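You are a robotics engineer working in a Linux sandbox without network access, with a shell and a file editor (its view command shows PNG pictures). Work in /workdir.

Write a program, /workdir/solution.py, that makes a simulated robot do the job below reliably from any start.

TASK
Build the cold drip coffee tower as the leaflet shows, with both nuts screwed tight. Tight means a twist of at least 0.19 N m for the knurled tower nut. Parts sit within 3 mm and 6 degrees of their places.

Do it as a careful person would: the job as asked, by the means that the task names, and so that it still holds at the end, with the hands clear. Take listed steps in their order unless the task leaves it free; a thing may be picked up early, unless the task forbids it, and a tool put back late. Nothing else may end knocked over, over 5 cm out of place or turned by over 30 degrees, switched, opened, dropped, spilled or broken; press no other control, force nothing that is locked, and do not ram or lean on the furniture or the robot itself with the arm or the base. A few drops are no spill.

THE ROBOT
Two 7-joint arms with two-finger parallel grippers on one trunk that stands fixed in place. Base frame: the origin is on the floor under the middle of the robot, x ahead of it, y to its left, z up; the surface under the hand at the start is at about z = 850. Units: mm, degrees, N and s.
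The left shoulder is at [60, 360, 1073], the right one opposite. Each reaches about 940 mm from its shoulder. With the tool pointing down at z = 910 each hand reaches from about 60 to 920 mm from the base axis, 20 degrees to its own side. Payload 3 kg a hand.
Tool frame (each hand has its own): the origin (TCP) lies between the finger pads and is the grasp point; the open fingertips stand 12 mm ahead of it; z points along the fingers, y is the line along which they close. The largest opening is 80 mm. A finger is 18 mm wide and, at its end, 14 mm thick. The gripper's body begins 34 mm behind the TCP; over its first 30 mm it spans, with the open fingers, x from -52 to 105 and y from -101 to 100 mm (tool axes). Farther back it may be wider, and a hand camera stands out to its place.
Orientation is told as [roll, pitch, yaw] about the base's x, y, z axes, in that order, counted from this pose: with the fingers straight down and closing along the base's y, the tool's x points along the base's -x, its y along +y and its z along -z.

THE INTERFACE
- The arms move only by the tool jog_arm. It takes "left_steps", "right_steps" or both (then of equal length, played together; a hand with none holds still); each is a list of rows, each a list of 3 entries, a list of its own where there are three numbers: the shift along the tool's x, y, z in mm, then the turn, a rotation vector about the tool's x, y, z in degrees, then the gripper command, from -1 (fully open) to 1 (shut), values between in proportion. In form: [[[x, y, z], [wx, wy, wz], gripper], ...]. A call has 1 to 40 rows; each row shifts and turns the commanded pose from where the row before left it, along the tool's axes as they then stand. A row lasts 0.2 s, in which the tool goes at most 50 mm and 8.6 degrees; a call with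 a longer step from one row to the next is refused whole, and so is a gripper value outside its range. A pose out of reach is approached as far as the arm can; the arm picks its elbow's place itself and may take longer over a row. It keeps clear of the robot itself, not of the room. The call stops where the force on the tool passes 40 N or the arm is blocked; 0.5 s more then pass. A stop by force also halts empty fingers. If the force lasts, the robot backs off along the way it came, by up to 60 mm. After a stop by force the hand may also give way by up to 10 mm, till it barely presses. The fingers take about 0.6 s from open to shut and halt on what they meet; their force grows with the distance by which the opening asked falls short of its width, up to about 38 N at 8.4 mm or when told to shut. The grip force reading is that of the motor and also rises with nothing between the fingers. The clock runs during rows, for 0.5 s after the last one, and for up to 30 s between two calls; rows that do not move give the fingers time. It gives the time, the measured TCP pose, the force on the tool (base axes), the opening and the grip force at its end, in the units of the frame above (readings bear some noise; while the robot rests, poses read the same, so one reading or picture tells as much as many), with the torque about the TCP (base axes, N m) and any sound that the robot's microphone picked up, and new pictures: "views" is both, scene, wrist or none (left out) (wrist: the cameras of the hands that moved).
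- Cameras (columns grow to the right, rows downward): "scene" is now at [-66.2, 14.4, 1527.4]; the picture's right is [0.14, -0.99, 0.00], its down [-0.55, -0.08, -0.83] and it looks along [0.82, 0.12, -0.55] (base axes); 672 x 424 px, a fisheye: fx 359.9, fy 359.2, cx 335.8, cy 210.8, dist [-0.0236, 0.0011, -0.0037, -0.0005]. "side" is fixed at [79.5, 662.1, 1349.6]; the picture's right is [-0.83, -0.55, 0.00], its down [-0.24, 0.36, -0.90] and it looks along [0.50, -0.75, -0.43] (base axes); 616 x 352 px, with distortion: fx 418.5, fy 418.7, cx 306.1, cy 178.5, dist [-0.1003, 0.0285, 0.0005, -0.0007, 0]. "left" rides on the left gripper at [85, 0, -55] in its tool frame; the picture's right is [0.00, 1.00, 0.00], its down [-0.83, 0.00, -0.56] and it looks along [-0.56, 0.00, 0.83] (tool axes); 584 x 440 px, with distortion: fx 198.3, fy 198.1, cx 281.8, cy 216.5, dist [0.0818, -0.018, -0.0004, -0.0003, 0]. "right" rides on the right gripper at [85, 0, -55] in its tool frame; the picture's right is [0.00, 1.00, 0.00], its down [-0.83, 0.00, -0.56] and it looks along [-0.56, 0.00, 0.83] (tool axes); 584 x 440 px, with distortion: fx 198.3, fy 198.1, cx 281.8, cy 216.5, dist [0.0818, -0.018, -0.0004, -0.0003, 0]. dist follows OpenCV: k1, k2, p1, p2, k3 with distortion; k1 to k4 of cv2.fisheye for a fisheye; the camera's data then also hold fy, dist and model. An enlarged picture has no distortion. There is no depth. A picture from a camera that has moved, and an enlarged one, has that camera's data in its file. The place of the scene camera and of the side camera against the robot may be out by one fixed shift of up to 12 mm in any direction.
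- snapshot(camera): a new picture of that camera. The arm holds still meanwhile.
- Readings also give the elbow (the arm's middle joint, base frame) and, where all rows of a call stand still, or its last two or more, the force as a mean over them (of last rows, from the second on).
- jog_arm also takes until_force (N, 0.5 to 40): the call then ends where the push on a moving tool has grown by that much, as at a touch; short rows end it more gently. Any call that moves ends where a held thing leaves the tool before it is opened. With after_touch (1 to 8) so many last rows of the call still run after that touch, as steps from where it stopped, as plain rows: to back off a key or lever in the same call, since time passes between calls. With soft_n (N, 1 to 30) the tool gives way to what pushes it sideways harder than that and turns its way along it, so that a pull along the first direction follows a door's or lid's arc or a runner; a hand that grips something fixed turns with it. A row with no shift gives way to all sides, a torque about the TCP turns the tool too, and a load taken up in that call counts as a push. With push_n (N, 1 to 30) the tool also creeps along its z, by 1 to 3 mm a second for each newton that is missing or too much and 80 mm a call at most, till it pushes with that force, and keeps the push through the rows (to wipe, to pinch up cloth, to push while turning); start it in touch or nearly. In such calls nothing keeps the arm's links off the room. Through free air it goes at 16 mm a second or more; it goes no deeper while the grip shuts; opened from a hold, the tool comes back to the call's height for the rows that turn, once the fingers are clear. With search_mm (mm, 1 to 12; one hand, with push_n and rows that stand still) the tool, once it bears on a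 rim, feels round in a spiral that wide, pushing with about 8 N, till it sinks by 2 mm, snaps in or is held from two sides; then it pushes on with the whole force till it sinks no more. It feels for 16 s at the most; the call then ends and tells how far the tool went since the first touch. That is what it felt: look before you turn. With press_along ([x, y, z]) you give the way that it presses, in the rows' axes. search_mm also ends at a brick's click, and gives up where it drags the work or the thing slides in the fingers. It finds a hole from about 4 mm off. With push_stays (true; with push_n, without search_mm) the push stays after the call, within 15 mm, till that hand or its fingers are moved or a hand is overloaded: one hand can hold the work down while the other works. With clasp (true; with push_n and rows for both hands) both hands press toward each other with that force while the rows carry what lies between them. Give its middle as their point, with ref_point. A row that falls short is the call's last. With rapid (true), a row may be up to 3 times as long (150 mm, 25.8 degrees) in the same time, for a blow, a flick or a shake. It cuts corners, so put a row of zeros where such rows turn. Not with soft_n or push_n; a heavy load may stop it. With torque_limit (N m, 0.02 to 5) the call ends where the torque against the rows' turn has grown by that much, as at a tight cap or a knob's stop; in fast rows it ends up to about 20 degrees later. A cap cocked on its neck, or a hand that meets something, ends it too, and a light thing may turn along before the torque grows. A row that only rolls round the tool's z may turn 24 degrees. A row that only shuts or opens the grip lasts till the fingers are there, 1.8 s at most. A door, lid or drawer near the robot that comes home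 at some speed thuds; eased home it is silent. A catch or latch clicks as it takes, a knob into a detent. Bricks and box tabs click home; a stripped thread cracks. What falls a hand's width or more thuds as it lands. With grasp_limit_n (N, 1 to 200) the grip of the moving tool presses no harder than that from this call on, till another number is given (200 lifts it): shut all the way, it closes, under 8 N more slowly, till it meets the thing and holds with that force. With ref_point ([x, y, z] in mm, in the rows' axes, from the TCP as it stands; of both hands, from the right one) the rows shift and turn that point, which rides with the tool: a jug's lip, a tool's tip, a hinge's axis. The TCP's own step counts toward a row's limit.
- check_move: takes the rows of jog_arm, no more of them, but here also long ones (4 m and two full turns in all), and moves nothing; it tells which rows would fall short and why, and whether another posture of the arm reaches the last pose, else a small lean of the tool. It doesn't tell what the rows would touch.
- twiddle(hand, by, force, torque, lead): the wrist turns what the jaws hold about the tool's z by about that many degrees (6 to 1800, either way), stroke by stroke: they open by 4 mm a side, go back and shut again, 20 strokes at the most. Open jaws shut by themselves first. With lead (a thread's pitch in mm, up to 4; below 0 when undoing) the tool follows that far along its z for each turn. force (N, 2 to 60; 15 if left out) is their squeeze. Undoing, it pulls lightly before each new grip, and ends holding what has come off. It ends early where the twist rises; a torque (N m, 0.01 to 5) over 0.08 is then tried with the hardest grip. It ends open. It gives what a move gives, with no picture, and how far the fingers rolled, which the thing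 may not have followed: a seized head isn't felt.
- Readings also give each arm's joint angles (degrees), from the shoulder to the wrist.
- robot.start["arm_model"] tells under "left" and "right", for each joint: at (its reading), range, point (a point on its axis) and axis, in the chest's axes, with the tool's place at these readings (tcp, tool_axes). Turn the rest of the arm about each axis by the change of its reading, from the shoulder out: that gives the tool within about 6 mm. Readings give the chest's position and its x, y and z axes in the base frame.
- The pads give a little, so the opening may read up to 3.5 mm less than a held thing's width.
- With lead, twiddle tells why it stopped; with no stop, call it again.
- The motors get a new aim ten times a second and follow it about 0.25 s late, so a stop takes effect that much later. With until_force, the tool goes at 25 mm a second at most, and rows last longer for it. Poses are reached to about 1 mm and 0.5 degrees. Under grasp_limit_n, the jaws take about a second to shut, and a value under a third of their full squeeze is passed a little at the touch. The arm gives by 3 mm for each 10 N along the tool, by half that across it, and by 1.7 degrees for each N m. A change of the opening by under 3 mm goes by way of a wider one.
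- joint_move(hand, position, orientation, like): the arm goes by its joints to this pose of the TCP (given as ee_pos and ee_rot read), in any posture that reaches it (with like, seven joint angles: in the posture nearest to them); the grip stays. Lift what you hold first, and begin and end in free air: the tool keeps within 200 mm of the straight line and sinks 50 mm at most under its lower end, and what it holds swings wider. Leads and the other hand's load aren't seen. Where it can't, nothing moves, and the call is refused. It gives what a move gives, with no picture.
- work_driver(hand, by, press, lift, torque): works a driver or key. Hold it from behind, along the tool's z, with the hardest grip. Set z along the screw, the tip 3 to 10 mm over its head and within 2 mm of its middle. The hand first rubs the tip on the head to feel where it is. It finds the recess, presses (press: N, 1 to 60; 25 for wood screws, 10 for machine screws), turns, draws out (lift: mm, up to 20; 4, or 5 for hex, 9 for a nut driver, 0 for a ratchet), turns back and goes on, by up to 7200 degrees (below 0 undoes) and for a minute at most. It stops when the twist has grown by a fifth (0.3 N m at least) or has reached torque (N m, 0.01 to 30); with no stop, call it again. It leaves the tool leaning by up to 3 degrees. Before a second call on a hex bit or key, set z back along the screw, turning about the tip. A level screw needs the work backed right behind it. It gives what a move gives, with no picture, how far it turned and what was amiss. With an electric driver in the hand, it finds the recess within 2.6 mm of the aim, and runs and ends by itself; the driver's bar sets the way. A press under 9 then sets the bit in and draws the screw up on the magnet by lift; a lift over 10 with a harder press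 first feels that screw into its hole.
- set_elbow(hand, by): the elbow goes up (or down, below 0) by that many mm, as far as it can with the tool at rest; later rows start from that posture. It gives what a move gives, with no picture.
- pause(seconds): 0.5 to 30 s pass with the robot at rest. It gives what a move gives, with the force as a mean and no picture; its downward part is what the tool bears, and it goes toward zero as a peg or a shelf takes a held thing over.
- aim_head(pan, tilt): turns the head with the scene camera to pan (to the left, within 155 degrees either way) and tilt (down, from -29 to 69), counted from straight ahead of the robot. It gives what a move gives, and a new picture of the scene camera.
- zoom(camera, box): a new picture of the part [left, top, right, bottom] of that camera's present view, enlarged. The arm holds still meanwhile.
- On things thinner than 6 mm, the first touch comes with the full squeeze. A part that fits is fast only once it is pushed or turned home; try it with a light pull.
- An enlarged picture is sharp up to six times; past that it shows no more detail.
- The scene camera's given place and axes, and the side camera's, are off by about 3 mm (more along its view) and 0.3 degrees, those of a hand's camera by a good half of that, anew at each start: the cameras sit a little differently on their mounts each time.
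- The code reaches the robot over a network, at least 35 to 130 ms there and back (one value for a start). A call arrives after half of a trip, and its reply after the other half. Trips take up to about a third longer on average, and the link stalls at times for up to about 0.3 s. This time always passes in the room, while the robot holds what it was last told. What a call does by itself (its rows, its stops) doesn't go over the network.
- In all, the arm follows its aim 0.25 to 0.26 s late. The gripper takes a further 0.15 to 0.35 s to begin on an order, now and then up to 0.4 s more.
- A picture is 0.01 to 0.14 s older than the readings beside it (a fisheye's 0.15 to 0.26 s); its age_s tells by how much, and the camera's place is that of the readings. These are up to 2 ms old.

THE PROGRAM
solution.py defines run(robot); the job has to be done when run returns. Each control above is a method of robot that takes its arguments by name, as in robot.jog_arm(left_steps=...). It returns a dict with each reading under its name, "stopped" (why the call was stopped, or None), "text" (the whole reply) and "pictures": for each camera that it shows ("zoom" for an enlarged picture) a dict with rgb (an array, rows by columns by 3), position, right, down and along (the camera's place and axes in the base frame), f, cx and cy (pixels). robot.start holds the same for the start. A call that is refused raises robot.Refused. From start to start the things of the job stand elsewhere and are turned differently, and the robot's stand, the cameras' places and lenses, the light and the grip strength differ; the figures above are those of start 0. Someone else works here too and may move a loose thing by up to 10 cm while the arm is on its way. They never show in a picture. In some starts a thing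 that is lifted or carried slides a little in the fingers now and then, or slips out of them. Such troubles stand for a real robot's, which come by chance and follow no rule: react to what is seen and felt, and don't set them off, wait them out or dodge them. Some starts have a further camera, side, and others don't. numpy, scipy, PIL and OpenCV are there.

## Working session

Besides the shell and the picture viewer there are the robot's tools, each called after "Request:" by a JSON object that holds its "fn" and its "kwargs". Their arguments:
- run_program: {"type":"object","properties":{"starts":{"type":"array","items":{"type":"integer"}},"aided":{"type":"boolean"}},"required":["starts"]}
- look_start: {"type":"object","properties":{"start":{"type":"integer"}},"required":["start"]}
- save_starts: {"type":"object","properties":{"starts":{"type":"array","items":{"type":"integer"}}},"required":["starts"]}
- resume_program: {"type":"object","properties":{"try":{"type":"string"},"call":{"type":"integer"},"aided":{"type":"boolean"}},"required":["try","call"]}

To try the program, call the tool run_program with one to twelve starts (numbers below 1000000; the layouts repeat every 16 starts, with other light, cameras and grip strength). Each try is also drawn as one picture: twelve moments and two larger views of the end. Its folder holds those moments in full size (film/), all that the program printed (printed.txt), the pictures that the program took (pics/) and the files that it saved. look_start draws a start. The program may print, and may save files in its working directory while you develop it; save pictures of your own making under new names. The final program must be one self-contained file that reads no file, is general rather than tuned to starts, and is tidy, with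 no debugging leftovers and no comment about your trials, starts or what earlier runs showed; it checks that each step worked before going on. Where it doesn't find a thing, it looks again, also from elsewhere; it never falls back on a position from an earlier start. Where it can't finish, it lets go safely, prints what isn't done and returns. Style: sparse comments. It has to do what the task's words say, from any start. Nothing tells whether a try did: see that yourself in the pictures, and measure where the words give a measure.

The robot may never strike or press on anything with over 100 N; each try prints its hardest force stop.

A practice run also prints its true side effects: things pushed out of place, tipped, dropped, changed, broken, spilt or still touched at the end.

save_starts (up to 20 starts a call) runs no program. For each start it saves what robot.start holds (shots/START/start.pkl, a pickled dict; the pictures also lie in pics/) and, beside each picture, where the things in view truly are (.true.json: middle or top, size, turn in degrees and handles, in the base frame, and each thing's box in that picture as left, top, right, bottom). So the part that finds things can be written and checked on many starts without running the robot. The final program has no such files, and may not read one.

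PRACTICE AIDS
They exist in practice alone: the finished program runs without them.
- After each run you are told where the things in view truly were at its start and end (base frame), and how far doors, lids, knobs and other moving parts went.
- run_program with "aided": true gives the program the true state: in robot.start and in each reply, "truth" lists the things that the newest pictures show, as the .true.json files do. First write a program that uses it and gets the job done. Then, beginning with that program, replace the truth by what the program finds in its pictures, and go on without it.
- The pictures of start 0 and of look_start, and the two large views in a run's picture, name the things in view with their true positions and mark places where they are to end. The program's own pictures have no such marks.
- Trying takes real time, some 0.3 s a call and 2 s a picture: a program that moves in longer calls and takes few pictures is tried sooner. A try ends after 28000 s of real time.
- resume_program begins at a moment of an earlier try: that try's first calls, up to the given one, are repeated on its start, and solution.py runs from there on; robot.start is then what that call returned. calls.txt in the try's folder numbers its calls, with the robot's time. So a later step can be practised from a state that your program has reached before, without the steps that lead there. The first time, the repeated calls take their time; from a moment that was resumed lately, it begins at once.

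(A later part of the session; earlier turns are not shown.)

```bash
cd /workdir; cat src/45_find.py; cat src/50_arm.py
```

```text
# ---------------------------------------------------------------- finding the parts

def ground_grid(low, high, level, grain=3):
    x, y = np.mgrid[low[0]:high[0]:grain, low[1]:high[1]:grain]
    return np.dstack([x, y, np.full(x.shape, level)]).astype(float)


def tone_map(views, tones, ground):
    """The share of the views that show one of these colours at each point."""
    votes, seen = 0, 0
    for view in views:
        shown, uv = view.sees(ground), view.project(ground)
        votes, seen = votes + shown * np.max([sample(view.tones[t], uv) for t in tones], 0), seen + shown
    return (votes / np.maximum(seen, min(2, len(views)))).astype('f')


def resting(shape, rot, point):
    """The pose with that rotation whose middle is over the point and whose lowest spot is level with it."""
    return pose(point - np.r_[apply(rot, shape.middle)[:2], apply(rot, shape.skin)[:, 2].min()]) @ rot


def sightings(shape, rots, share, ground, count):
    """Places where the colour map looks like the shape's footprint: for each, poses from likely to unlikely."""
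    grain = norm(ground[1, 0] - ground[0, 0])
    half, maps = int((shape.size + 18) / grain), []
    for rot in rots:
        mask = np.zeros((2 * half + 1,) * 2, 'f')
        mask[tuple(np.rint(apply(rot, shape.skin - shape.middle)[:, :2] / grain).astype(int).T + half)] = 1
        mask = cv2.morphologyEx(mask, cv2.MORPH_CLOSE, np.ones((3, 3)))
        around = cv2.dilate(mask, np.ones((11, 11))) - cv2.dilate(mask, np.ones((3, 3)))
        maps.append(cv2.filter2D(share ** 2, -1, mask / mask.sum() - around / around.sum()))
    maps = np.array(maps)
    best = maps.max(0)
    tops = (best == cv2.dilate(best, np.ones((11, 11)))) & (best > 0.12)
    for top in np.argwhere(tops)[np.argsort(-best[tops])[:count]]:
        window = tuple(slice(max(i - 4, 0), i + 5) for i in top)
        scores, points = maps[(..., *window)].reshape(len(rots), -1), ground[window].reshape(-1, 3)
        yield [resting(shape, rots[i], points[scores[i].argmax()]) for i in np.argsort(-scores.max(1))]


def merit(shape, T, views, screens=()):
    return edge_match(shape, T, views, screens) * np.sqrt(tone_match(shape, T, views))


def settle(shape, guesses, views, spread, screens=(), trusted=1):
    """The best fit that the guesses lead to, the first few also without a wide search: its merit and pose."""
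    frames = [T @ pose(shape.middle) for T in guesses]
    rough = [(*seek(shape, T, views, spread, frame, screens), frame) for T, frame in zip(guesses, frames)]
    fine = [polish(shape, T, views, spread, frame, screens, (0.8, 0.4, 0.2))
            for T, _, frame in sorted(rough, key=lambda fit: -fit[1])[:3]]
    fine += [polish(shape, T, views, spread, frame, screens) for T, frame in zip(guesses[:trusted], frames)]
    return max(((merit(shape, T, views, screens), T) for T in fine), key=lambda fit: fit[0])


def find_knob(T, views, screens=()):
    """The valve's pose, spun to where its knob shows, and how clearly it does."""
    spins = [T @ turn(angle * Z) for angle in range(0, 360, 8)]
    screens = (*screens, (VALVE_BODY, T))
    scores = [edge_match(KNOB, S @ KNOB_PLACE, views, screens, 1) * tone_match(KNOB, S @ KNOB_PLACE, views) for S in spins]
    T = spins[np.argmax(scores)]
    knob = polish(KNOB, T @ KNOB_PLACE, views, (FIXED,) * 5 + (4,), T, screens)
    return knob @ inv(KNOB_PLACE), max(scores)


def fit_loose(kind, guesses, views, floors, screens=(), slack=4):
    """The pose of a part that lies about, and how sure that is (about 1 for a clear sighting)."""
    shape = VALVE_BODY if kind.shape is VALVE else kind.shape
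    tilt = 0.1 if shape is BASE else min(14, 70 * slack / shape.size)
    spin = 1.5 * slack if kind.period == 180 else FIXED
    close = slack < 3
    score, T = settle(shape, guesses, views, (slack, slack, slack, tilt, tilt, spin), screens, close)
    if len(views) == 1:  # one picture tells little about the distance
        ray = apply(T, shape.middle) - views[0].eye
        T = pose(ray * apply(guesses[0] - T, shape.middle)[2] / ray[2]) @ T
    flats = [about(apply(S, shape.middle), align(S[:3, 2] * np.sign(S[2, 2]), Z)) @ S
             for S in (*guesses[:close], T) if abs(S[2, 2]) > 0.96 and not kind.period]
    flats = [shift(z=gap) @ S for S in flats for gap in floors - apply(S, shape.skin)[:, 2].min() if abs(gap) < 6]
    if flats:
        fit = settle(shape, flats, views, (2, 2, 0.4, 0.1, 0.1, FIXED), screens, len(flats))
        if fit[0] > (0.7 if len(floors) == 1 else 0.92) * score:
            score, T = fit
    if kind.shape is VALVE and score > 0.4 * kind.usual:
        spun, clarity = find_knob(T, views, screens)
        T = spun if clarity > 0.06 else T
    return score / kind.usual, T


def candidates(kind, views, ground, count, screens=(), leans=(0,)):
    """Possible poses of that kind of part over the ground grid, each with how sure it is."""
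    shape = VALVE_BODY if kind.shape is VALVE else kind.shape
    found = []
    for tilt in leans:
        stride = 360 if tilt % 180 == 0 else 50 if shape.size < 20 or tilt < 30 else 20
        spins = range(0, 180, 10) if kind.period == 180 else range(0, 345, stride)
        rots = [turn(spin * Z) @ turn(tilt * Y) for spin in spins]
        heights = apply(rots[0], shape.solids[0][0].skin)[:, 2] - apply(rots[0], shape.skin)[:, 2].min()
        foot = 0 if shape is BASE else 12 if kind.period == 180 else TRAY / 2
        height = 30 if shape.tones == ['glass'] else np.percentile(heights, 70)
        share = tone_map(views, shape.tones[:2], ground + (foot + height) * Z)
        for guesses in sightings(shape, rots, share, ground + foot * Z, count):
            found.append(fit_loose(kind, guesses[:7 if tilt else 2], views, ground[0, 0, 2] + [0, TRAY], screens,
                                   6 if shape.size > 40 else 4))
    return found


def overlap(a, b):
    """Whether much of either part lies within the other's bounds."""
    for one, other in ((a, b), (b, a)):
        points, (low, high) = apply(inv(one.pose), other.skin), one.kind.shape.solids[0][0].bounds
        if ((points > low - 1) & (points < high + (1, 1, 10))).all(1).mean() > 0.35:
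            return True
    return False


def possible(part, known, floor):
    """Whether there is room for the part there, given the known parts, of which the base is the first."""
    skin, tower = part.skin, [p for p in known if p.seat is not None]
    own = apply(inv(known[0].pose), skin)
    sunk = (np.abs(own) < (82, 47, DECK - 3)).all(1) | (skin[:, 2] < min(floor - 6, known[0].pose[2, 3] - 5))
    touching = cKDTree(np.vstack([p.skin for p in tower])).query(skin)[0] < 3.2
    return sunk.mean() < 0.05 and touching.mean() < 0.55 and not any(overlap(part, p) for p in known if p not in tower)


def identify(kinds, views, grounds, known, screens=(), least=0.52):
    """As many of the listed kinds of part as the views show, apart from the known parts."""
    offers, found = [], {}
    for stage, odds in enumerate((1, 0.92, 0.85)):
        for kind in dict.fromkeys(kinds):
            leans = ((0,), kind.leans, range(15, 180, 15) if kind.leans else ())[stage]
            sure = sum(part.kind is kind and (score > 0.62 if stage == 2 else score > 0.75 and lean(part.pose) < 6)
                       for part, score in found.items())
            if sure < kinds.count(kind):
                count = 7 if kind.shape in (NUT, COLUMN) else 4 if kind.shape.tones == ['glass'] else 3
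                offers += [(score * odds, Part(kind, T)) for ground in grounds[:1 if stage == 2 else None] for score, T
                           in candidates(kind, views, ground, count if ground is grounds[0] else 1, screens, leans)]
        found = {}
        for score, part in sorted(offers, key=lambda offer: -offer[0]):
            if (score > least and sum(p.kind is part.kind for p in found) < kinds.count(part.kind)
                    and possible(part, [*known, *found], grounds[0][0, 0, 2])):
                found[part] = score
    return list(found)


def name_plate_shows(T, views):
    """The most brass that any view shows where the name plate should be."""
    points = apply(T, NAME_PLATE)
    facing = [v for v in views if unit(v.eye - points[0]) @ T[:3, 1] < -0.2 and v.sees(points).mean() > 0.8]
    shares = [sample(v.tones['name plate'], v.project(points)).mean() for v in facing]
    return np.mean(shares) if shares else 0.35


class Terrain:
    """The heights of the trays, and of whatever else is on the counter but is not one of the parts."""

    def __init__(self, views, ground, parts):
        self.ground, self.level = ground, ground[0, 0, 2]
        covered = np.zeros(ground.shape[:2], 'B')
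        for part in parts:
            cv2.fillConvexPoly(covered, cv2.convexHull(self.cells(part.skin)[:, ::-1].astype(np.int32)), 1)
        self.heights = np.zeros(covered.shape, 'f')
        tray = (tone_map(views, ['tray'], ground + TRAY * Z) > 0.55).astype('B')
        tray = cv2.morphologyEx(cv2.morphologyEx(tray, cv2.MORPH_OPEN, np.ones((4, 4))), cv2.MORPH_CLOSE, np.ones((9, 9)))
        for contour in cv2.findContours(tray, cv2.RETR_EXTERNAL, cv2.CHAIN_APPROX_SIMPLE)[0]:
            if cv2.contourArea(contour) > 1500:
                box = np.rint(cv2.boxPoints(cv2.minAreaRect(contour))).astype(np.int32)
                cv2.fillConvexPoly(self.heights, box, TRAY)
                for ends in sorted(zip(box, np.roll(box, 1, 0)), key=lambda side: norm(side[0] - side[1]))[:2]:
                    cv2.line(self.heights, *ends, 2 * TRAY, 2)
        for part in parts:
            if part.kind.shape in (DARK_SHELF, PALE_SHELF):
                self.heights[tuple(self.cells(apply(part.pose, SHELF_RESTS)).T)] = part.middle[2] - self.level
            elif part.kind.shape is COLUMN and abs(part.pose[2, 2]) > 0.9:
                self.heights[tuple(self.cells(part.middle[None])[0])] = PEG_TOP
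        steel = tone_map(views, ['sink'], ground)
        strips = cv2.blur(steel, (31, 153), borderType=cv2.BORDER_CONSTANT)
        rim = strips[:, :-31] - strips[:, 31:]
        self.sink = ground[np.unravel_index(rim.argmax(), rim.shape)] - (8, 170, 0)
        self.heights[(self.from_sink(ground) < 0) & (self.heights == 0)] = -BOWL_DEPTH
        self.other, standing = np.zeros(covered.shape, 'f'), cv2.dilate(covered, np.ones((7, 7))) == 0
        standing &= (self.heights == 0) & (cv2.blur(steel, (15, 15)) < 0.5)
        self.bare = (tone_map(views, ['counter', 'tray'], ground) > 0.25) | (self.heights == TRAY)
        for height in (10, 30, 60, 100, 150):
            standing &= tone_map(views, ['counter', 'tray'], ground + 0.6 * height * Z) < 0.1
            self.other[cv2.morphologyEx(standing.astype('B'), cv2.MORPH_OPEN, np.ones((7, 7))) > 0] = height

    def cells(self, points):
        index = np.rint((points - self.ground[0, 0])[:, :2] / norm(self.ground[1, 0] - self.ground[0, 0]))
        return np.clip(index, 0, np.subtract(self.ground.shape[:2], 1)).astype(int)

    def from_sink(self, points):
        """How far outside the sink's opening the points are."""
        return norm(np.maximum(np.abs(points - self.sink)[..., :2] - BOWL + BOWL_CORNER, 0)) - BOWL_CORNER

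    def floor(self, point):
        return self.level - BOWL_DEPTH * (point[2] < self.level)

    def floors(self, part):
        """The heights of what lies under and right beside the part."""
        near = norm((self.ground - part.middle)[..., :2]) < part.kind.shape.radius + 5
        return self.level + np.unique([*self.heights[near], self.heights[tuple(self.cells(part.middle[None])[0])]])

    @cached_property
    def relief(self):
        return as_balls((self.ground + self.heights[..., None] * Z)[self.heights > 0])

    @cached_property
    def bowl(self):
        """The sink's walls and the counter round it."""
        points = ground_grid(self.sink - 330, self.sink + 330, self.level, 15)
        out = self.from_sink(points)
        walls = [points[np.abs(out + depth / 5) < 11] - depth * Z for depth in range(0, BOWL_DEPTH, 15)]
        return as_balls(np.vstack([points[out > 0] + 15 * Z, *walls]), 5)

    @cached_property
    def clutter(self):
        walls = [self.ground[(self.other >= h) & (cv2.erode(self.other, np.ones((3, 3))) < h + 15)] + h * Z
                 for h in range(10, 150, 15)]
        return as_balls(thinned(np.vstack(walls), 12))

    @cached_property
    def backdrop(self):
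        """The leaning leaflet (the widest thing at the back), the tall things beside it, the wall and the tap."""
        xs, ys = self.ground[:, 0, 0], self.ground[0, :, 1]
        things = cv2.morphologyEx(((self.other > 0) & (xs[:, None] > 650)).astype('B'), cv2.MORPH_CLOSE, np.ones((1, 11)))
        things[-1, :3] = 1
        _, labels, stats, _ = cv2.connectedComponentsWithStats(things)
        leaflet = labels == 1 + stats[1:, cv2.CC_STAT_WIDTH].argmax()
        feet = np.where(leaflet, xs[:, None], np.inf).min(0)
        wall = np.median(feet[leaflet.any(0)]) + 105
        fronts = np.where((self.other > 100) & ~leaflet & (xs[:, None] > wall - 165), xs[:, None], np.inf).min(0)
        balls = []
        for y, height in itertools.product(range(-800, 801, 24), range(10, 640, 24)):
            near = np.abs(ys - y) < 15
            x = min((feet[near] + height / 2).min(initial=wall), fronts[near].min(initial=wall) if height < 250 else wall)
            balls += [(deeper + 15, y, self.level + height, 17) for deeper in np.arange(x, wall + 1, 40)]
        tap = self.sink[:2] + along_polygon(TAP, 25)[0]
        return np.vstack([balls, *(as_balls(raised(tap, self.level + height), 30) for height in range(0, 331, 30))])

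    def free_spots(self, radius, parts, wish, count):
        """Flat, bare places with room around them, each with its cost; wish gives a cost for any point."""
        free = self.bare & (cv2.dilate(self.heights, np.ones((3, 3))) == self.heights)
        free[:np.argmax(self.heights.any(1))] = False
        empty = np.ones(free.shape, 'B')
        for part in parts:
            empty[tuple(self.cells(part.skin).T)] = 0
        edge, room = (3 * cv2.distanceTransform(mask.astype('B'), cv2.DIST_L2, 5) - radius for mask in (free, empty))
        cost = np.where((edge > 12) & (room > 22), wish(self.ground) + np.maximum(80 - room, 0) / 10, np.inf)
        spots = []
        while len(spots) < count and np.isfinite(cost).any():
            index = np.unravel_index(cost.argmin(), cost.shape)
            spots.append((self.ground[index] + self.heights[index] * Z, cost[index]))
            cost[norm(self.ground - self.ground[index]) < 70] = np.inf
        return spots

    def even(self, points):
        cells = tuple(self.cells(points).T)
        return np.ptp(self.heights[cells]) == 0 and not self.other[cells].any()

# ---------------------------------------------------------------- one arm

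class Arm:
    def __init__(self, robot, readings, side):
        self.robot, self.readings, self.side = robot, readings, side
        self.chain, self.lens = Chain(robot.start, side), robot.start['pictures'][side]
        self.outward = -self.chain.inward
        self.mount, self.cast = CAMERA_MOUNT, (0, 0)
        self.opening, self.aim = 80, self.tool
        self.load = self.hold = None  # the part in the hand, and its pose in the tool frame
        self.lost = None
        self.home = shift(360, 480 * self.outward, 1290) @ DOWN
        self.home_joints = self.chain.postures(self.home[None], (0,))[1][0]

    @property
    def tool(self):
        angles = self.readings[self.side + '_ee_rot']
        return pose(self.readings[self.side + '_ee_pos'], Rotation.from_euler('xyz', angles, True).as_matrix()) @ DOWN

    @property
    def joints(self):
        return np.array(self.readings[self.side + '_joint angles'])

    @property
    def width(self):
        return self.readings[self.side + '_width']

    @property
    def support(self):
        """The upward force on the tool."""
        return self.readings[self.side + '_ft_force'][2]

    @property
    def twist(self):
        """The torque on the tool about the vertical."""
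        return self.readings[self.side + '_ft_torque'][2]

    def call(self, control, aim=None, **arguments):
        reply = getattr(self.robot, control)(**arguments)
        self.readings.update(reply)
        self.aim = self.tool if aim is None or reply['stopped'] or norm((aim - self.tool)[:3, 3]) > 4 else aim
        if self.load and self.opening == 0 and (self.width < 4 or 'left the tool' in str(reply['stopped'])):
            self.load.pose = self.tool @ self.hold
            self.lost, self.load = self.load, None
            raise Trouble(f'the {self.lost.kind.name} slipped out of the fingers')
        return reply

    def move(self, *legs, **options):
        """Goes straight to each (pose, mm per row) in turn. Gives the reason if it was stopped."""
        poses = [self.aim]
        for goal, stride in legs:
            start = poses[-1]
            count = 1 + int(max(norm(goal[:3, 3] - start[:3, 3]) / stride, norm(rotvec(inv(start) @ goal)) / 6))
            poses += [blend(start, goal, (i + 1) / count) for i in range(count)]
        steps = [inv(a) @ b for a, b in itertools.pairwise(poses)]
        rows = [[step[:3, 3].round(4).tolist(), rotvec(step).round(4).tolist(), 1 - self.opening / 40] for step in steps]
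        for i in range(0, len(rows), 40):
            reply = self.call('jog_arm', poses[:i + 41][-1], **{self.side + '_steps': rows[i:i + 40]}, **options)
            if reply['stopped']:
                break
        return reply['stopped']

    def reach(self, goal):
        """A short move that ends more exactly than rows do."""
        now = self.joints[None]
        self.swing(goal, self.chain.solve(now, self.chain.forward(now)[0] @ inv(self.tool) @ goal)[0][0], 0)

    def glide(self, goal):
        """Keeps to the straight line more closely than rows do."""
        start, count = self.aim, 1 + int(norm((goal - self.aim)[:3, 3]) / 18)
        for i in range(count):
            self.reach(blend(start, goal, (i + 1) / count))

    def lower(self, goal, heights, free):
        """Steps down to these heights over the goal. Gives whether nothing came in the way."""
        for height in heights:
            self.reach(shift(z=height) @ goal)
            if self.support - free + 3 * (self.tool[2, 3] - goal[2, 3] - height) > 5 and self.support - free > 1.5:
                return False
        return True

    def rise(self, height):
        self.move((shift(z=min(height, 12)) @ self.aim, 6), (shift(z=height) @ self.aim, 22))

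    def grip(self, opening):
        self.opening = float(np.clip(opening, 0, 80))
        self.move((self.aim, 1))

    def feels(self, width):
        """Whether something of that width is between the fingers."""
        opening = self.opening
        self.grip(0)
        found = abs(self.width - width) < 3
        self.grip(opening)
        return found

    def swing(self, goal, joints, splits=2):
        angles = Rotation.from_matrix((goal @ DOWN)[:3, :3]).as_euler('xyz', True)
        try:
            stopped = self.call('joint_move', goal, hand=self.side, position=goal[:3, 3].tolist(),
                                orientation=angles.tolist(), like=joints.tolist())['stopped']
        except self.robot.Refused as refusal:
            if not splits:
                raise Blocked(f'the {self.side} arm cannot go there: {refusal}') from None
            halfway = (self.joints + joints) / 2
            self.swing(self.chain.forward(halfway[None])[0][0], halfway, splits - 1)
            return self.swing(goal, joints, splits - 1)
        if stopped:
            raise Trouble(f'the {self.side} arm was stopped: {stopped}')

    def look(self, points):
        """A list with an enlarged picture of the points; empty if they are out of view."""
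        lens, camera = self.lens, self.tool @ self.mount
        ahead = apply(inv(camera), points)
        xy = ahead[:, :2] / np.maximum(ahead[:, 2:], 1)
        xy /= np.maximum(1, norm(xy)[:, None] / 1.7)
        r2 = norm(xy)[:, None] ** 2
        uv = xy * (1 + lens['dist'][0] * r2 + lens['dist'][1] * r2 ** 2) * lens['f'] + (lens['cx'], lens['cy'])
        size = np.array(lens['rgb'].shape[1::-1])
        low, high = np.clip([uv.min(0), uv.max(0)], 0, size)
        if (high - low).min() < 10:
            return []
        pad = np.maximum(size / 6 - (high - low), 0) / 2
        box = np.clip([low - pad, high + pad], 0, size).ravel()
        picture = self.robot.zoom(camera=self.side, box=box.tolist())['pictures']['zoom']
        return [View(picture['rgb'], camera, picture['f'], (picture['cx'], picture['cy']), self.tool, self.width, self.cast)]

    def look_at(self, point, radius):
        return self.look(point + radius * np.vstack([circle(8), Z, -Z, circle(8)[:, [0, 2, 1]], circle(8)[:, [2, 0, 1]]]))
```

```bash
cd /workdir; grep FAIL /tmp/t12a | cut -c1-200; wc -l /tmp/t12a; pgrep -af t12; cat runs/028_start107/printed.txt | head -30; cat dev/lg; cat dev/ep.py; cat dev/hook.py
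```

```text
113 42s [656. -11.] fun:( where it was seen) FAIL[815.  16.] (turn20)
132 140s [556. -46.] dar:l20/10c44REST30 dar:l15/15c56REST30 dar:l15/15c71REST30 dar:l15/15c86REST30 dar:l15/15c101REST30 dar:l15/15c116REST30 dar:l15/15c131REST30 dar:l15/15c146REST30 FAIL[711.  58.]
140 54s [669.  23.] spr:( where it was seen) FAIL[780.  36.]
61 /tmp/t12a
7528 timeout 3000 python3 dev/t12.py range(100,190)
the carafe slipped out of the fingers; trying again
the hand met something on its way to the carafe; trying again
the funnel does not go onto its seat; trying again
the funnel does not go onto its seat; trying again
the funnel does not go onto its seat; trying again
the funnel does not go onto its seat; trying again
the funnel does not go onto its seat; trying again
the funnel does not go onto its seat; trying again
the funnel does not go onto its seat; trying again
the funnel does not go onto its seat; trying again
the funnel does not go onto its seat; trying again
the funnel does not go onto its seat; trying again
the funnel does not go onto its seat; trying again
STOPPED the funnel could not be built in
built 1 calls 1521 t 1471 pics 195 cpu 62 real 2257 mem ['501', '233']
#!/bin/bash
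# lg RUN [from_call to_call] : with range shows moves as well
f=$(ls -d /workdir/runs/$1 /workdir/runs/$1_* 2>/dev/null| head -1)/log.txt
if [ -n "$2" ]; then awk -v a=$2 -v b=$3 '$1>=a && $1<=b' $f | grep -v -E " view |> refit|> observe"; else grep -E "> fit_in|< (choose|observe|refit|inspect|search)|!|REFUSED|TEXT|Error" $f; fi | sed -E 's/ +/ /g; s/\[ /[/g; s/ \]/]/g; s/,//g; s/until_force/uf/; s/ [0-9.]+s (None )?/ /; s/TRUE-EST/TE/' | cut -c1-${W:-175}
# ep.py RUN E1,E2,.. [size] [raw]: the views of these episodes with the fitted outlines
exec(open('/workdir/dev/off.py').read())
R=Rec(sys.argv[1] if '_' in sys.argv[1] else sys.argv[1]+'_*'); ims=[]; size=int(sys.argv[3]) if len(sys.argv)>3 else 300
for e in map(int,sys.argv[2].split(',')):
    j=R.job(e,'after'); E=R.E[e]; V=R.views(e); items=[]
    for a in E['args']:
        if isinstance(a,tuple) and a[0]=='part' and E['name']!='search_near': p=j.parts[a[1]]; items=[(p.kind.shape,p.pose)]
    if E['name']=='observe': V=V[-1:]
    if E['name']=='refit_tower': items=[(j.tower,j.base.pose)]
    if E['name']=='search_near': items=[(p.kind.shape,p.pose) for p in j.parts]
    for v in V:
        if E['name']=='refit_hold': a=j.arms[E['args'][0]=='right']; items=[(a.load.kind.shape,v.tool@a.hold)]
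        im=draw(v,[] if 'raw' in sys.argv else items,size=size,gain=1.3,step=1.5); cv2.putText(im,f'E{e} v{v.id}',(2,12),0,.4,(255,255,0)); ims.append(im)
grid(ims,min(len(ims),1500//size))

# ================================================================ DEV HOOK
import pickle, time, traceback, base64, zlib
_L = open('log.txt', 'w'); _V = []; _E = []; _S = {}; _D = dict(n=0, t=0, depth=0, truth=None, chunk=0)
np.set_printoptions(suppress=True, linewidth=200, precision=2)
def _log(*a): print(f"{_D['n']:4d} {_D['t']:6.1f}", ' ' * _D['depth'], *a, file=_L, flush=True)
def _p(T): return f"{T[:3,3].round(1)} lean {lean(T):.1f} yaw {heading(T[:3,0]):.1f}"
class _Spy:
    def __init__(s, r): s._r = r; s.start = r.start; s.Refused = r.Refused
    def __getattr__(s, name):
        def f(**kw):
            _D['n'] += 1; t0 = _D['t']
            try: r = getattr(s._r, name)(**kw)
            except s.Refused as e: _D['n'] -= 1; _log('REFUSED', name, str(e)[:300]); raise
            _D['t'] = r.get('t', _D['t'])
            if r.get('truth'): _D['truth'] = r['truth']
            h = kw.get('hand') or ('left' if 'left_steps' in kw else 'right')
            if name not in ('zoom', 'snapshot', 'check_move'):
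                _log('.', name[:5], h[0], len(kw.get(h + '_steps', ())), {k: v for k, v in kw.items() if k in ('until_force', 'push_n', 'search_mm', 'by', 'torque_limit', 'soft_n')} or '',
                     r[h + '_ee_pos'], r[h + '_ee_rot'], 'F', r[h + '_ft_force'], 'T', r[h + '_ft_torque'], 'w', r[h + '_width'], r['stopped'] or '', r.get('sound') or '')
                if name == 'twiddle' or 'search_mm' in kw: _log('TEXT', [(k, v) for k, v in r.items() if not k.startswith(('left_', 'right_', 'chest', 'head', 'pictures', 'truth', 'text'))], r['text'][:400].replace('\n', ' | '))
            return r
        return f
def _state(j):
    return dict(parts=[(p.kind.name, {k: v for k, v in vars(p).items() if k != 'kind'}) for p in j.parts], built={STEPS.index(s): j.parts.index(p) for s, p in j.built.items() if p in j.parts},
                arms=[dict(mount=a.mount, cast=a.cast, opening=a.opening, hold=a.hold, load=j.parts.index(a.load) if a.load in j.parts else None) for a in j.arms],
                readings={k: v for k, v in j.arms[0].readings.items() if k.startswith(('left_', 'right_'))})
def _restore(j, st, terrain):
    j.parts = [Part(KINDS[n], **d) for n, d in st['parts']]; j.base = j.parts[0]
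    j.built = {STEPS[s]: j.parts[p] for s, p in st['built'].items()}
    for a, d in zip(j.arms, st['arms']): vars(a).update(d); a.load = None if d['load'] is None else j.parts[d['load']]
    j.terrain = Terrain.__new__(Terrain); vars(j.terrain).update({'sink': np.array([766., -615, 850]), **terrain}); vars(j.terrain).pop('backdrop', None)
def _flush():
    pickle.dump([v for v in _V[_D['chunk']:]], open(f"views{_D['chunk']:04d}.pkl", 'wb')); _V[_D['chunk']:] = [None] * (len(_V) - _D['chunk']); _D['chunk'] = len(_V)
_look = Arm.look
def _look2(a, *k, **kw):
    vs = _look(a, *k, **kw)
    for v in vs:
        v.id = len(_V); _V.append((cv2.imencode('.jpg', v.rgb, [1, 97, cv2.IMWRITE_JPEG_SAMPLING_FACTOR, 0x111111])[1], v.camera, v.f, v.centre, v.tool, v.width, v.cast, _D['truth'], _D['n'])); _log('view', v.id)
        if len(_V) - _D['chunk'] >= 120: _flush()
    return vs
Arm.look = _look2
def _wrap(cls, name, show=None):
    if not hasattr(cls, name): return
    old = getattr(cls, name)
    def new(j, *a, **k):
        args = [x.side if isinstance(x, Arm) else ('step', STEPS.index(x), x.name) if isinstance(x, Step) else ('part', j.parts.index(x) if x in j.parts else -1, x.kind.name) if isinstance(x, Part) else [getattr(v, 'id', -1) for v in x] if isinstance(x, list) else '' for x in a]
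        e = dict(name=name, n=_D['n'], args=args, v0=len(_V), before=_state(j)); _E.append(e)
        _log('>', name, f'E{len(_E) - 1}', *args); _D['depth'] += 1; c0 = time.process_time()
        try: r = old(j, *a, **k)
        except Exception as x: _log('!', name, repr(x)); raise
        finally: _D['depth'] -= 1; e.update(v1=len(_V), after=_state(j))
        _log('<', name, f'{time.process_time() - c0:.1f}s', show(j, r, e, *a) if show else r if isinstance(r, (bool, np.bool_)) else '')
        return r
    setattr(cls, name, new)
def _d(A, B): return f"d{(B[:3,3]-A[:3,3]).round(2)} r{rotvec(B @ inv(A)).round(2)}"
def _tr(p):
    NM = {'tower base': 'base', 'glass carafe': 'carafe', 'carafe funnel': 'funnel', 'brass column': 'column', 'filter disc': 'filter', 'drip spreader': 'spreader', 'drip valve': 'valve', 'tank bung': 'bung', 'water tank': 'tank', 'tank lid': 'lid'}
    c = [t for t in _D['truth'] or [] if NM.get(t['name'], t['name']) == p.kind.name]
    if not c: return ''
    t = min(c, key=lambda t: norm(p.middle - t['centre'])); return f"TRUE-EST {(t['centre'] - p.middle).round(1)} tilt {t['tilt']} yaw {t['yaw']}"
for _n in 'survey prepare search_near search_tower search_all search_sink pick carry insert screw fit_in recover put_down turn_knob find_tower draw_near final_check'.split(): _wrap(Job, _n)
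_wrap(Job, 'calibrate', lambda j, r, e, a, *_: _d(CAMERA_MOUNT, a.mount) + ' base ' + _p(j.base.pose) + _tr(j.base))
_wrap(Job, 'choose_grip', lambda j, r, e, *_: f"{r.arm.side} part {_p(r.part.pose)} grasp {_p(r.grasp)} tool {_p(r.part.pose @ r.grasp)} q {r.joints.round()}")
_wrap(Job, 'observe', lambda j, r, e, a, p, *_: f"{r} {_d(e['before']['parts'][e['args'][1][1]][1]['pose'], p.pose)} {_p(p.pose)} {_tr(p)}")
_wrap(Job, 'refit_hold', lambda j, r, e, a, *_: f"{r} {_d(e['before']['arms'][j.arms.index(a)]['hold'], a.hold)} {_tr(Part(a.load.kind, a.tool @ a.hold))}")
_wrap(Job, 'refit_tower', lambda j, r, e, *_: f"{r} {_d(e['before']['parts'][0][1]['pose'], j.base.pose)} {_p(j.base.pose)}")
_wrap(Job, 'inspect', lambda j, r, e, a, s, p, *_: f"{r} {_p(inv(j.base.pose) @ p.pose)} {_tr(p)}")
import fcntl, ctypes, gc, os
cv2.setNumThreads(1)
def _heavy(f, at):
    def g(*a, **k):
        vs = a[at]
        if _D.get('lock') or f.__name__ != 'top_view' and not (vs and vs[0].rgb.size > 2e6): return f(*a, **k)
        _D['lock'] = h = open('/tmp/heavy0', 'w')
        try: fcntl.flock(h, fcntl.LOCK_EX | fcntl.LOCK_NB)
        except OSError: _D['lock'] = h = open(f'/tmp/heavy{os.urandom(1)[0] % 2}', 'w'); fcntl.flock(h, fcntl.LOCK_EX)
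        try: return f(*a, **k)
        finally:
            for v in vs: v.cache.clear(); [vars(v).pop(n, None) for n in ('edges', 'tones')]
            gc.collect(); ctypes.CDLL(None).malloc_trim(0); h.close(); _D['lock'] = None
    return g
candidates = _heavy(candidates, 1); identify = _heavy(identify, 1); top_view = _heavy(top_view, 0); counter_cast = _heavy(counter_cast, 0); Terrain.__init__ = _heavy(Terrain.__init__, 1)
_fl = fit_loose
def fit_loose(kind, g, views, *a, **k):
    r = _fl(kind, g, views, *a, **k)
    if len(views) < 3: _log('fit', kind.name, f'{r[0]:.2f}')
    return r
def _run(j):
    try: j.build()
    except Trouble as t: print('STOPPED', t)
    j.let_go()
def run(robot):
    spy = _Spy(robot); R = pickle.loads(zlib.decompress(base64.b64decode(_RESUME))) if _RESUME else None
    if R: spy.start = {**R['start'], **{k: v for k, v in robot.start.items() if k != 'pictures'}}
    else: pickle.dump({**robot.start, 'pictures': {k: {**v, 'rgb': np.zeros_like(v['rgb'])} for k, v in robot.start['pictures'].items()}}, open('start.pkl', 'wb'))
    j = Job(spy); t0 = time.time()
    if R:
        _D['n'] = R['n']; j.arms[0].readings.update({**R['state']['readings'], **robot.start}); _restore(j, R['state'], R['terrain']); j.prepare = lambda a: None; pickle.dump(R['start'], open('start.pkl', 'wb'))
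    try: exec(_EXTRA, globals(), dict(j=j)) if _EXTRA else _run(j)
    except Exception as x: _log(traceback.format_exc()); print('EXC', repr(x)[:150])
    finally:
        _flush(); pickle.dump((_E, j.terrain and {k: v for k, v in vars(j.terrain).items() if k not in ('relief', 'clutter', 'bowl', 'backdrop')}), open('episodes.pkl', 'wb'))
```

```bash
cd /workdir; dev/lg 028_start107 | head -60
```

```text
 76 72.6 > fit_in E6 ('step' 0 'carafe')
 76 72.6 < choose_grip right part [510. -96.1 857.9] lean 0.0 yaw -0.0 grasp [0. 0. 73.] lean 180.0 yaw -135.0 tool [510.1 -96.1 930.9] lean 180.0 yaw -135.0 q [30. -0. -0. 12
 80 98.6 < observe True d[0.75 0.67 -0.03] r[0.1 -0.15 -0.] [510.8 -95.4 857.9] lean 0.2 yaw -0.0 
 82 101.8 < observe True d[-0.24 0.11 -0.21] r[-0. 0.08 0.] [510.5 -95.3 857.7] lean 0.1 yaw -0.0 
 85 109.0 ! fit_in Trouble('the carafe slipped out of the fingers')
 94 120.6 < search_near 
 94 120.6 > fit_in E13 ('step' 0 'carafe')
 94 120.6 < choose_grip right part [507.7 -60.8 927.1] lean 153.9 yaw -179.7 grasp [-0.7 -2.8 37.2] lean 75.0 yaw 75.6 tool [508.4 -79.7 894.9] lean 130.0 yaw 95.6 q [5. 12. 7
 97 126.0 < observe True d[0.06 0.32 0.03] r[0.1 -0.24 0.12] [507.8 -60.4 927.1] lean 154.0 yaw -179.6 
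 99 129.2 < observe True d[0.47 -1.8 -0.45] r[1.43 0.32 -0.2] [508.3 -62.2 926.6] lean 155.4 yaw -179.8 
 105 139.9 < refit_hold d[0.3 0.26 0.11] r[0.05 -0.53 0.04] 
 108 150.2 > fit_in E22 ('step' 0 'carafe')
 108 150.2 < choose_grip right part [541.2 -106.9 887.6] lean 89.5 yaw -119.4 grasp [-1.3 -2.3 62.5] lean 120.0 yaw -119.3 tool [595.9 -137. 890.6] lean 147.2 yaw 142.1 q [15.
 110 152.9 < observe True d[-1.73 -1.56 3.01] r[2.18 4.27 -1.48] [539.5 -108.4 890.6] lean 94.3 yaw -122.0 
 112 156.4 < observe True d[-0.18 -0.27 -1.33] r[-0.12 -0.09 -0.16] [539.3 -108.7 889.3] lean 94.2 yaw -122.2 
 114 159.5 ! pick Trouble('the hand met something on its way to the carafe')
 114 159.5 ! fit_in Trouble('the hand met something on its way to the carafe')
 114 159.5 > fit_in E28 ('step' 0 'carafe')
 114 159.5 < choose_grip right part [539.3 -108.7 889.3] lean 94.2 yaw -122.2 grasp [-1.1 -2.5 62.3] lean 115.0 yaw -114.0 tool [592.9 -140.5 887.4] lean 149.2 yaw 144.1 q [14
 116 163.2 < observe True d[-0.12 -0.24 0.22] r[0.3 0.23 1.1] [539.2 -108.9 889.5] lean 94.5 yaw -121.2 
 118 166.5 < observe True d[0.02 0.05 -0.07] r[-0.02 -0. -0.17] [539.2 -108.9 889.4] lean 94.5 yaw -121.3 
 124 179.6 < refit_hold d[-2.57 0.05 2.67] r[0.19 -4.26 0.17] 
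 126 181.0 < refit_hold d[-0.01 0.03 -0.01] r[-0.09 0.01 0.04] 
 129 191.8 > fit_in E38 ('step' 0 'carafe')
 129 191.8 < choose_grip right part [607.9 -130.4 886.1] lean 90.0 yaw 80.9 grasp [-1.2 -2.7 61.8] lean 105.0 yaw 66.3 tool [546.9 -120.6 889.1] lean 165.0 yaw 170.9 q [32. 1.
 131 197.5 < observe True d[2.57 -3.38 0.46] r[-0.11 -0.72 0.07] [610.5 -133.8 886.6] lean 90.7 yaw 80.7 
 133 200.7 < observe True d[-0.71 0.16 0.58] r[0.04 0.38 -0.02] [609.8 -133.6 887.2] lean 90.3 yaw 80.8 
 139 211.6 < refit_hold d[0.15 0.42 -0.15] r[-0.08 0.23 -0.08] 
 140 211.6 < refit_tower True d[0.34 -0.4 0.08] r[0.06 0. -0.] [653.5 25.9 849.3] lean 0.0 yaw -4.3
 145 223.0 < refit_hold d[-1.58 0.26 0.66] r[-0.14 0.26 -0.13] 
 145 223.0 < refit_tower True d[-0.09 -0.14 0.18] r[0.05 -0. -0.14] [653.4 25.8 849.5] lean 0.1 yaw -4.4
 157 235.6 < refit_tower True d[0.02 0.05 -0.11] r[-0.02 -0. 0.09] [653.4 25.9 849.4] lean 0.1 yaw -4.3
 157 235.6 < inspect True [0.2 -0.4 23.5] lean 0.1 yaw -0.0 
 157 235.6 > fit_in E52 ('step' 1 'funnel')
 157 235.6 < choose_grip right part [450. 25.8 849.8] lean 0.0 yaw 0.0 grasp [0. 0. 19.2] lean 180.0 yaw 165.0 tool [450. 25.8 869.] lean 180.0 yaw 165.0 q [45. 9. 0. 126. -0.
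 160 240.0 < observe True d[0.4 0.26 0.69] r[0.03 -0.05 -0.] [450.4 26. 850.4] lean 0.0 yaw -0.0 
 162 243.2 < observe True d[-0. -0.06 -0.14] r[-0.02 -0.02 -0.] [450.4 26. 850.3] lean 0.1 yaw -0.0 
 168 253.7 < refit_hold d[-0.45 0.22 0.09] r[-0.1 -0.11 -0.] 
 169 253.7 < refit_tower True d[-0.61 1.13 -0.09] r[-0.02 -0.01 0.02] [652.8 27. 849.3] lean 0.0 yaw -4.3
 173 262.6 < refit_hold d[-0.08 0.09 0.07] r[-0.01 -0.11 -0.] 
 173 262.6 < refit_tower True d[0.45 -0.22 0.07] r[-0.04 0.01 -0.01] [653.3 26.8 849.4] lean 0.0 yaw -4.3
 192 277.0 < refit_hold d[-0.02 0.04 -0.02] r[0.06 0.01 -0.] 
 192 277.0 < refit_tower True d[-0.07 -0.25 0.23] r[-0.03 -0.01 -0.05] [653.2 26.5 849.6] lean 0.0 yaw -4.4
 231 307.6 < refit_hold d[-0.04 0.02 -0.23] r[-0.04 -0.28 -0.] 
 231 307.6 < refit_tower True d[0.05 -0.09 -0.14] r[-0.03 0. 0.07] [653.3 26.4 849.5] lean 0.1 yaw -4.3
 250 322.4 < refit_hold d[0.02 -0.01 -0.01] r[-0.02 -0.03 -0.] 
 250 322.4 < refit_tower True d[-0.19 0.05 0.11] r[-0.03 -0. -0.09] [653.1 26.5 849.6] lean 0.1 yaw -4.4
 289 357.0 ! insert Trouble('the funnel does not go onto its seat')
 290 359.8 ! fit_in Trouble('the funnel does not go onto its seat')
 290 359.8 > fit_in E70 ('step' 1 'funnel')
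 293 365.6 < refit_hold d[-0.24 -0.07 -0.16] r[-0.02 -0.03 0.] 
 294 365.6 < refit_tower True d[0.58 -0.8 -0.06] r[0.02 0. 0.01] [653.7 25.7 849.5] lean 0.1 yaw -4.4
 298 374.5 < refit_hold d[0.37 0.01 -0.33] r[-0.07 0.55 -0.] 
 298 374.5 < refit_tower True d[-0.87 0.56 0.05] r[0. -0.01 0.23] [652.8 26.2 849.6] lean 0.1 yaw -4.1
 329 398.8 < refit_hold d[0.32 0.03 -0.25] r[-0.03 0.46 -0.] 
 329 398.8 < refit_tower True d[0.18 0.07 0.08] r[0.01 -0.02 0.04] [653. 26.3 849.6] lean 0.1 yaw -4.1
 362 426.1 < refit_hold d[0.03 -0. -0.11] r[-0.1 0.51 0.] 
 362 426.1 < refit_tower True d[-0.07 0.03 0.08] r[0.01 -0. -0.08] [652.9 26.3 849.7] lean 0.0 yaw -4.2
 382 441.1 < refit_hold d[0.11 0. -0.06] r[-0.05 0.14 0.] 
 382 441.1 < refit_tower True d[0.16 -0.11 -0.17] r[0. -0.02 -0.04] [653.1 26.2 849.6] lean 0.0 yaw -4.2
```

```bash
cd /workdir; sed -n 1,206p src/30_shapes.py
```

```text
# ---------------------------------------------------------------- shapes of the parts

def along_polygon(polygon, step):
    """Evenly spread points on a closed polygon, and its direction at each."""
    sides = np.roll(polygon, -1, 0) - polygon
    ends = np.cumsum(norm(sides))
    count = max(8, int(ends[-1] / step))
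    s = (np.arange(count) + 0.5) * ends[-1] / count
    i = np.searchsorted(ends, s)
    return polygon[i] + sides[i] - unit(sides[i]) * (ends[i] - s)[:, None], unit(sides[i])


def raised(points, z):
    return np.column_stack([points, np.full(len(points), float(z))])


class Stencil:
    """A filled polygon with holes, shrunk a little so that its own edge doesn't count as inside."""

    def __init__(self, polygons):
        self.low = polygons[0].min(0) - 1
        mask = np.zeros((5 * (polygons[0].max(0) + 1 - self.low)).astype(int)[::-1], np.uint8)
        cv2.fillPoly(mask, [np.rint(5 * (p - self.low)).astype(np.int32) for p in polygons], 1)
        self.mask = cv2.erode(mask, np.ones((3, 3))) > 0

    def covers(self, a, b):
        rows = np.clip(5 * (b - self.low[1]) + 0.5, 0, self.mask.shape[0] - 1).astype(int)
        columns = np.clip(5 * (a - self.low[0]) + 0.5, 0, self.mask.shape[1] - 1).astype(int)
        return self.mask[rows, columns]


class Turned:
    """A solid of revolution about z; the profile (radius, z) runs up the outside and down the inside."""

    def __init__(self, tone, *profile):
        self.tone, self.profile = tone, np.array(profile, float)
        self.stencil = Stencil([self.profile - (self.profile[:, :1] == 0) * [1, 0]])
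        spots = np.vstack([self.profile, along_polygon(self.profile, 6)[0]])
        self.skin = np.vstack([r * circle(4 * int(1 + r / 3.5)) + z * Z for r, z in spots if r > 0])
        self.bounds = np.array([self.skin.min(0), self.skin.max(0)])

    def inside(self, p):
        return self.stencil.covers(np.hypot(p[..., 0], p[..., 1]), p[..., 2])

    def edges(self, eye, step):
        points, tangents = [], []
        for (r, z), (r1, z1) in zip(self.profile, np.roll(self.profile, -1, 0)):
            if r > 0:
                ring = circle(max(10, int(2 * np.pi * r / step)))
                points.append(r * ring + z * Z)
                tangents.append(ring[:, [1, 0, 2]] * (-1, 1, 0))
            if abs(z1 - z) > 2.5 and r > 0:
                cosine = (r + (r1 - r) * (eye[2] - z) / (z1 - z)) / max(np.hypot(*eye[:2]), 1e-6)
                s = (np.arange(count := 1 + int(abs(z1 - z) / step))[:, None] + 0.5) / count
                for side in (-1, 1) if abs(cosine) < 1 else ():
                    angle = np.arctan2(eye[1], eye[0]) + side * np.arccos(cosine)
                    out = np.array([np.cos(angle), np.sin(angle), 0])
                    line = (r1 - r) * out + (z1 - z) * Z
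                    points.append(r * out + z * Z + s * line)
                    tangents.append(np.tile(unit(line), (count, 1)))
        return np.vstack(points), np.vstack(tangents)


class Plate:
    """An outline with holes, drawn out from one height to another."""

    def __init__(self, tone, heights, *polygons):
        self.tone, self.heights, self.polygons = tone, heights, [np.array(p, float) for p in polygons]
        self.stencil = Stencil(self.polygons)
        rim = self.edges(None, 5)[0]
        low, high = self.bounds = np.array([rim.min(0), rim.max(0)])
        grid = np.mgrid[low[0] + 3:high[0]:6, low[1] + 3:high[1]:6].reshape(2, -1)
        self.skin = np.vstack([rim, raised(grid.T[self.stencil.covers(*grid)], heights[1])])

    def inside(self, p):
        low, high = self.heights
        return self.stencil.covers(p[..., 0], p[..., 1]) & (p[..., 2] > low + 0.2) & (p[..., 2] < high - 0.2)

    def edges(self, eye, step):
        points, tangents = map(np.vstack, zip(*(along_polygon(p, step) for p in self.polygons)))
        return np.vstack([raised(points, z) for z in self.heights]), np.tile(raised(tangents, 0), (2, 1))


class Shape:
    """A rigid thing made of solids, each given alone or with its pose."""

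    def __init__(self, *solids):
        self.solids = [s if isinstance(s, tuple) else (s, np.eye(4)) for s in solids]
        self.skin = np.vstack([apply(T, s.skin) for s, T in self.solids])
        self.tones = list(dict.fromkeys(s.tone for s, _ in self.solids))
        self.height, self.radius = self.skin[:, 2].max(), norm(self.skin[:, :2]).max()
        self.middle = self.height / 2 * Z
        self.size = norm(self.skin - self.middle).max()

    def placed(self, T):
        return [(s, T @ own) for s, own in self.solids]

    def hides(self, points, eye):
        """Which of the points (own frame) it hides from the eye."""
        hidden = np.zeros(len(points), bool)
        for solid, T in self.solids:
            if solid.tone != 'glass':
                start, ray = apply(inv(T), points), unit(eye - points) @ T[:3, :3] + 1e-9
                a, b = (solid.bounds[:, None] - start) / ray
                enter, leave = np.maximum(np.minimum(a, b).max(1), 0.6), np.maximum(a, b).min(1)
                cut = (enter < leave) & ~hidden
                steps = np.linspace(enter[cut], leave[cut], 24, axis=1)[..., None]
                hidden[cut] = solid.inside(start[cut, None] + steps * ray[cut, None]).any(1)
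        return hidden

    def edges(self, eye, step):
        """Points on the edges and outlines that the eye (own frame) sees, and their directions."""
        found = [(T, *s.edges(apply(inv(T), eye), step)) for s, T in self.solids]
        points = np.vstack([apply(T, p) for T, p, _ in found])
        tangents = np.vstack([t @ T[:3, :3].T for T, _, t in found])
        shown = ~self.hides(points, eye)
        return points[shown], tangents[shown]


def arc(x, radius, first=0, last=345):
    a = np.radians(np.linspace(first, last, 1 + int((last - first) / 10)))
    return np.column_stack([x + radius * np.cos(a), radius * np.sin(a)])


def shelf(tone, hole):
    half = np.vstack([arc(ROD_X, 14, -90, 90), arc(0, 30, 27.8, 152.2)])
    return Shape(Plate(tone, (0, 10), np.vstack([half, -half]), arc(0, hole), arc(ROD_X, 4.8), arc(-ROD_X, 4.8)))


ROD_X, ROD_TOP, DECK = 62, 258, 24
TRAY, PEG_TOP = 8, 30
BOWL, BOWL_CORNER, BOWL_DEPTH = np.array([214, 190]), 90, 144  # half the sink's opening, and so on
TAP = np.array([(210, -245), (80, -150), (115, -245)])  # its foot, spout and lever, from the sink's middle
ROD = Turned('steel', (0, DECK), (4, DECK), (4, ROD_TOP - 2.4), (2.9, ROD_TOP), (0, ROD_TOP))
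BASE = Shape(Plate('black', (4.2, DECK - 0.5), np.array([(1, 1), (-1, 1), (-1, -1), (1, -1)]) * (84.85, 49.85)),
             Turned('brass', (30, DECK), (34, DECK), (34, 31), (31, 31), (30, 30)),
             (ROD, shift(ROD_X)), (ROD, shift(-ROD_X)))
NAME_PLATE = np.array([(x, -50, z) for x in range(-27, 28, 3) for z in (10, 14, 18)], float)
CARAFE = Shape(Turned('glass', (0, 0), (29, 0), (29, 72), (26, 72), (26, 4), (0, 4)))
FUNNEL = Shape(Turned('black', (5.3, 0), (25, 0), (25, 6), (29.4, 6), (29.4, 16), (5.3, 2)))
COLUMN = Shape(Turned('brass', (5.7, 0), (7.3, 0), (7.3, 100), (5.7, 100), (4.5, 98.8), (4.5, 1.2)))
DARK_SHELF, PALE_SHELF = shelf('walnut', 16), shelf('beech', 7.5)
SHELF_RESTS = np.array([(x * side, y, 0) for x in range(36, 45, 2) for y in range(-25, 26, 2) for side in (1, -1)])
GLASS = Shape(Turned('glass', (3.5, 0), (15, 0), (15, 10), (25, 10), (25, 72), (22, 72), (22, 14), (3.5, 14)))
FILTER = Shape(Turned('cream', (0, 0), (21, 0), (21, 4), (0, 4)),
               Turned('steel', (0, 4), (2.5, 4), (2.5, 38.5), (6, 38.5), (6, 48), (5, 49), (0, 49)))
SPREADER = Shape(Turned('steel', (0, 0), (21, 0), (21, 6), (26.3, 6), (26.3, 16), (25.3, 16), (19.5, 6), (19.5, 1.2),
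                        (0, 1.2)))
NUT = Shape(Turned('brass', (4.5, 0), (12.7, 0), (12.9, 16.4), (11, 18.6), (0, 18.6), (0, 16), (4.5, 16)))
VALVE_BODY = Shape(Turned('brass', (0, 0), (2, 0), (6.6, 8), (6.6, 24.5), (20, 24.5), (20, 33.5), (19, 34.5), (8, 34.5),
                          (8, 47), (7, 48), (0, 48)))
KNOB = Shape(Turned('black', (0, 0), (4.6, 0), (4.6, 9), (0, 9)))
KNOB_PLACE = shift(0, -26, 29.5) @ turn(90 * X)
VALVE = Shape(*VALVE_BODY.solids, *KNOB.placed(KNOB_PLACE))
BUNG = Shape(Turned('red', (8.3, 0.3), (13.9, 0.3), (13.9, 10.9), (12.8, 12), (9.3, 12), (8.3, 11)))
TANK = Shape(Turned('glass', (14.5, 0), (19, 0), (19, 12), (29, 12), (29, 38), (29, 58), (29, 78), (29, 92), (26, 92),
                    (26, 16), (14.5, 16)))
LID = Shape(Turned('walnut', (0, 0), (25.3, 0), (25.3, 7), (29.5, 7), (29.5, 11), (27.5, 13), (0, 13)),
            Turned('brass', (0, 13), (7.7, 13), (7.7, 25.3), (6, 27), (0, 27)))
HOLDER = Shape(Turned('shade', (0, 0), (12.7, 0), (12.7, 25), (7.7, 25), (0, 25)))


@dataclass(eq=False)
class Kind:
    name: str
    shape: Shape
    usual: float  # the merit of a clear sighting
    grips: tuple  # width and height of the places to hold it, the best first
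    leans: tuple = ()  # how it can lie when it has fallen over
    period: int = 0  # the turn after which it looks the same; 0 if it is round
    reversible: bool = False


KINDS = {kind.name: kind for kind in (
    Kind('base', BASE, 0.54, (), period=180),
    Kind('holder', HOLDER, 0.5, ()),
    Kind('carafe', CARAFE, 0.38, ((58, 61), (58, 66), (58, 70), (58, 38)), (90, 180)),
    Kind('funnel', FUNNEL, 0.54, ((58.8, 16.2), (58.8, 19), (58.8, 11), (58.8, 4)), (18, 180)),
    Kind('column', COLUMN, 0.53, ((14.6, 89), (14.6, 95), (14.6, 72)), (90,), reversible=True),
    Kind('dark shelf', DARK_SHELF, 0.5, ((60, 7), (60, 11), (60, 13)), period=180, reversible=True),
    Kind('pale shelf', PALE_SHELF, 0.6, ((60, 7), (60, 11), (60, 13)), period=180, reversible=True),
    Kind('grounds glass', GLASS, 0.31, ((50, 61), (50, 66), (50, 70), (50, 38)), (90, 180)),
    Kind('filter', FILTER, 0.5, ((12, 48), (12, 44)), (109,)),
    Kind('spreader', SPREADER, 0.5, ((52.6, 16.2), (52.6, 19), (52.6, 11), (52.6, 4)), (18, 180)),
    Kind('nut', NUT, 0.56, ((25.4, 13), (25.4, 16), (25.4, 19), (25.4, 9), (25.4, 4)), (24, 90, 180)),
    Kind('valve', VALVE, 0.47, ((16, 45), (16, 48), (16, 50), (40, 32), (13.2, 13)), (28, 53, 90, 131, 180), 360),
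    Kind('bung', BUNG, 0.62, ((27.6, 11), (27.6, 13.5), (27.6, 16), (27.6, 6)), (24, 90), reversible=True),
    Kind('tank', TANK, 0.27, ((58, 81), (58, 86), (58, 90), (58, 50)), (90, 180)),
    Kind('lid', LID, 0.5, ((15.4, 24), (15.4, 27.5), (59, 10)), (18, 147, 180)))}


@dataclass(eq=False)
class Part:
    kind: Kind
    pose: np.ndarray
    seat: np.ndarray = None  # its pose on the tower's base, once it is built in

    @property
    def middle(self):
        return apply(self.pose, self.kind.shape.middle)

    @property
    def skin(self):
        return apply(self.pose, self.kind.shape.skin)
```

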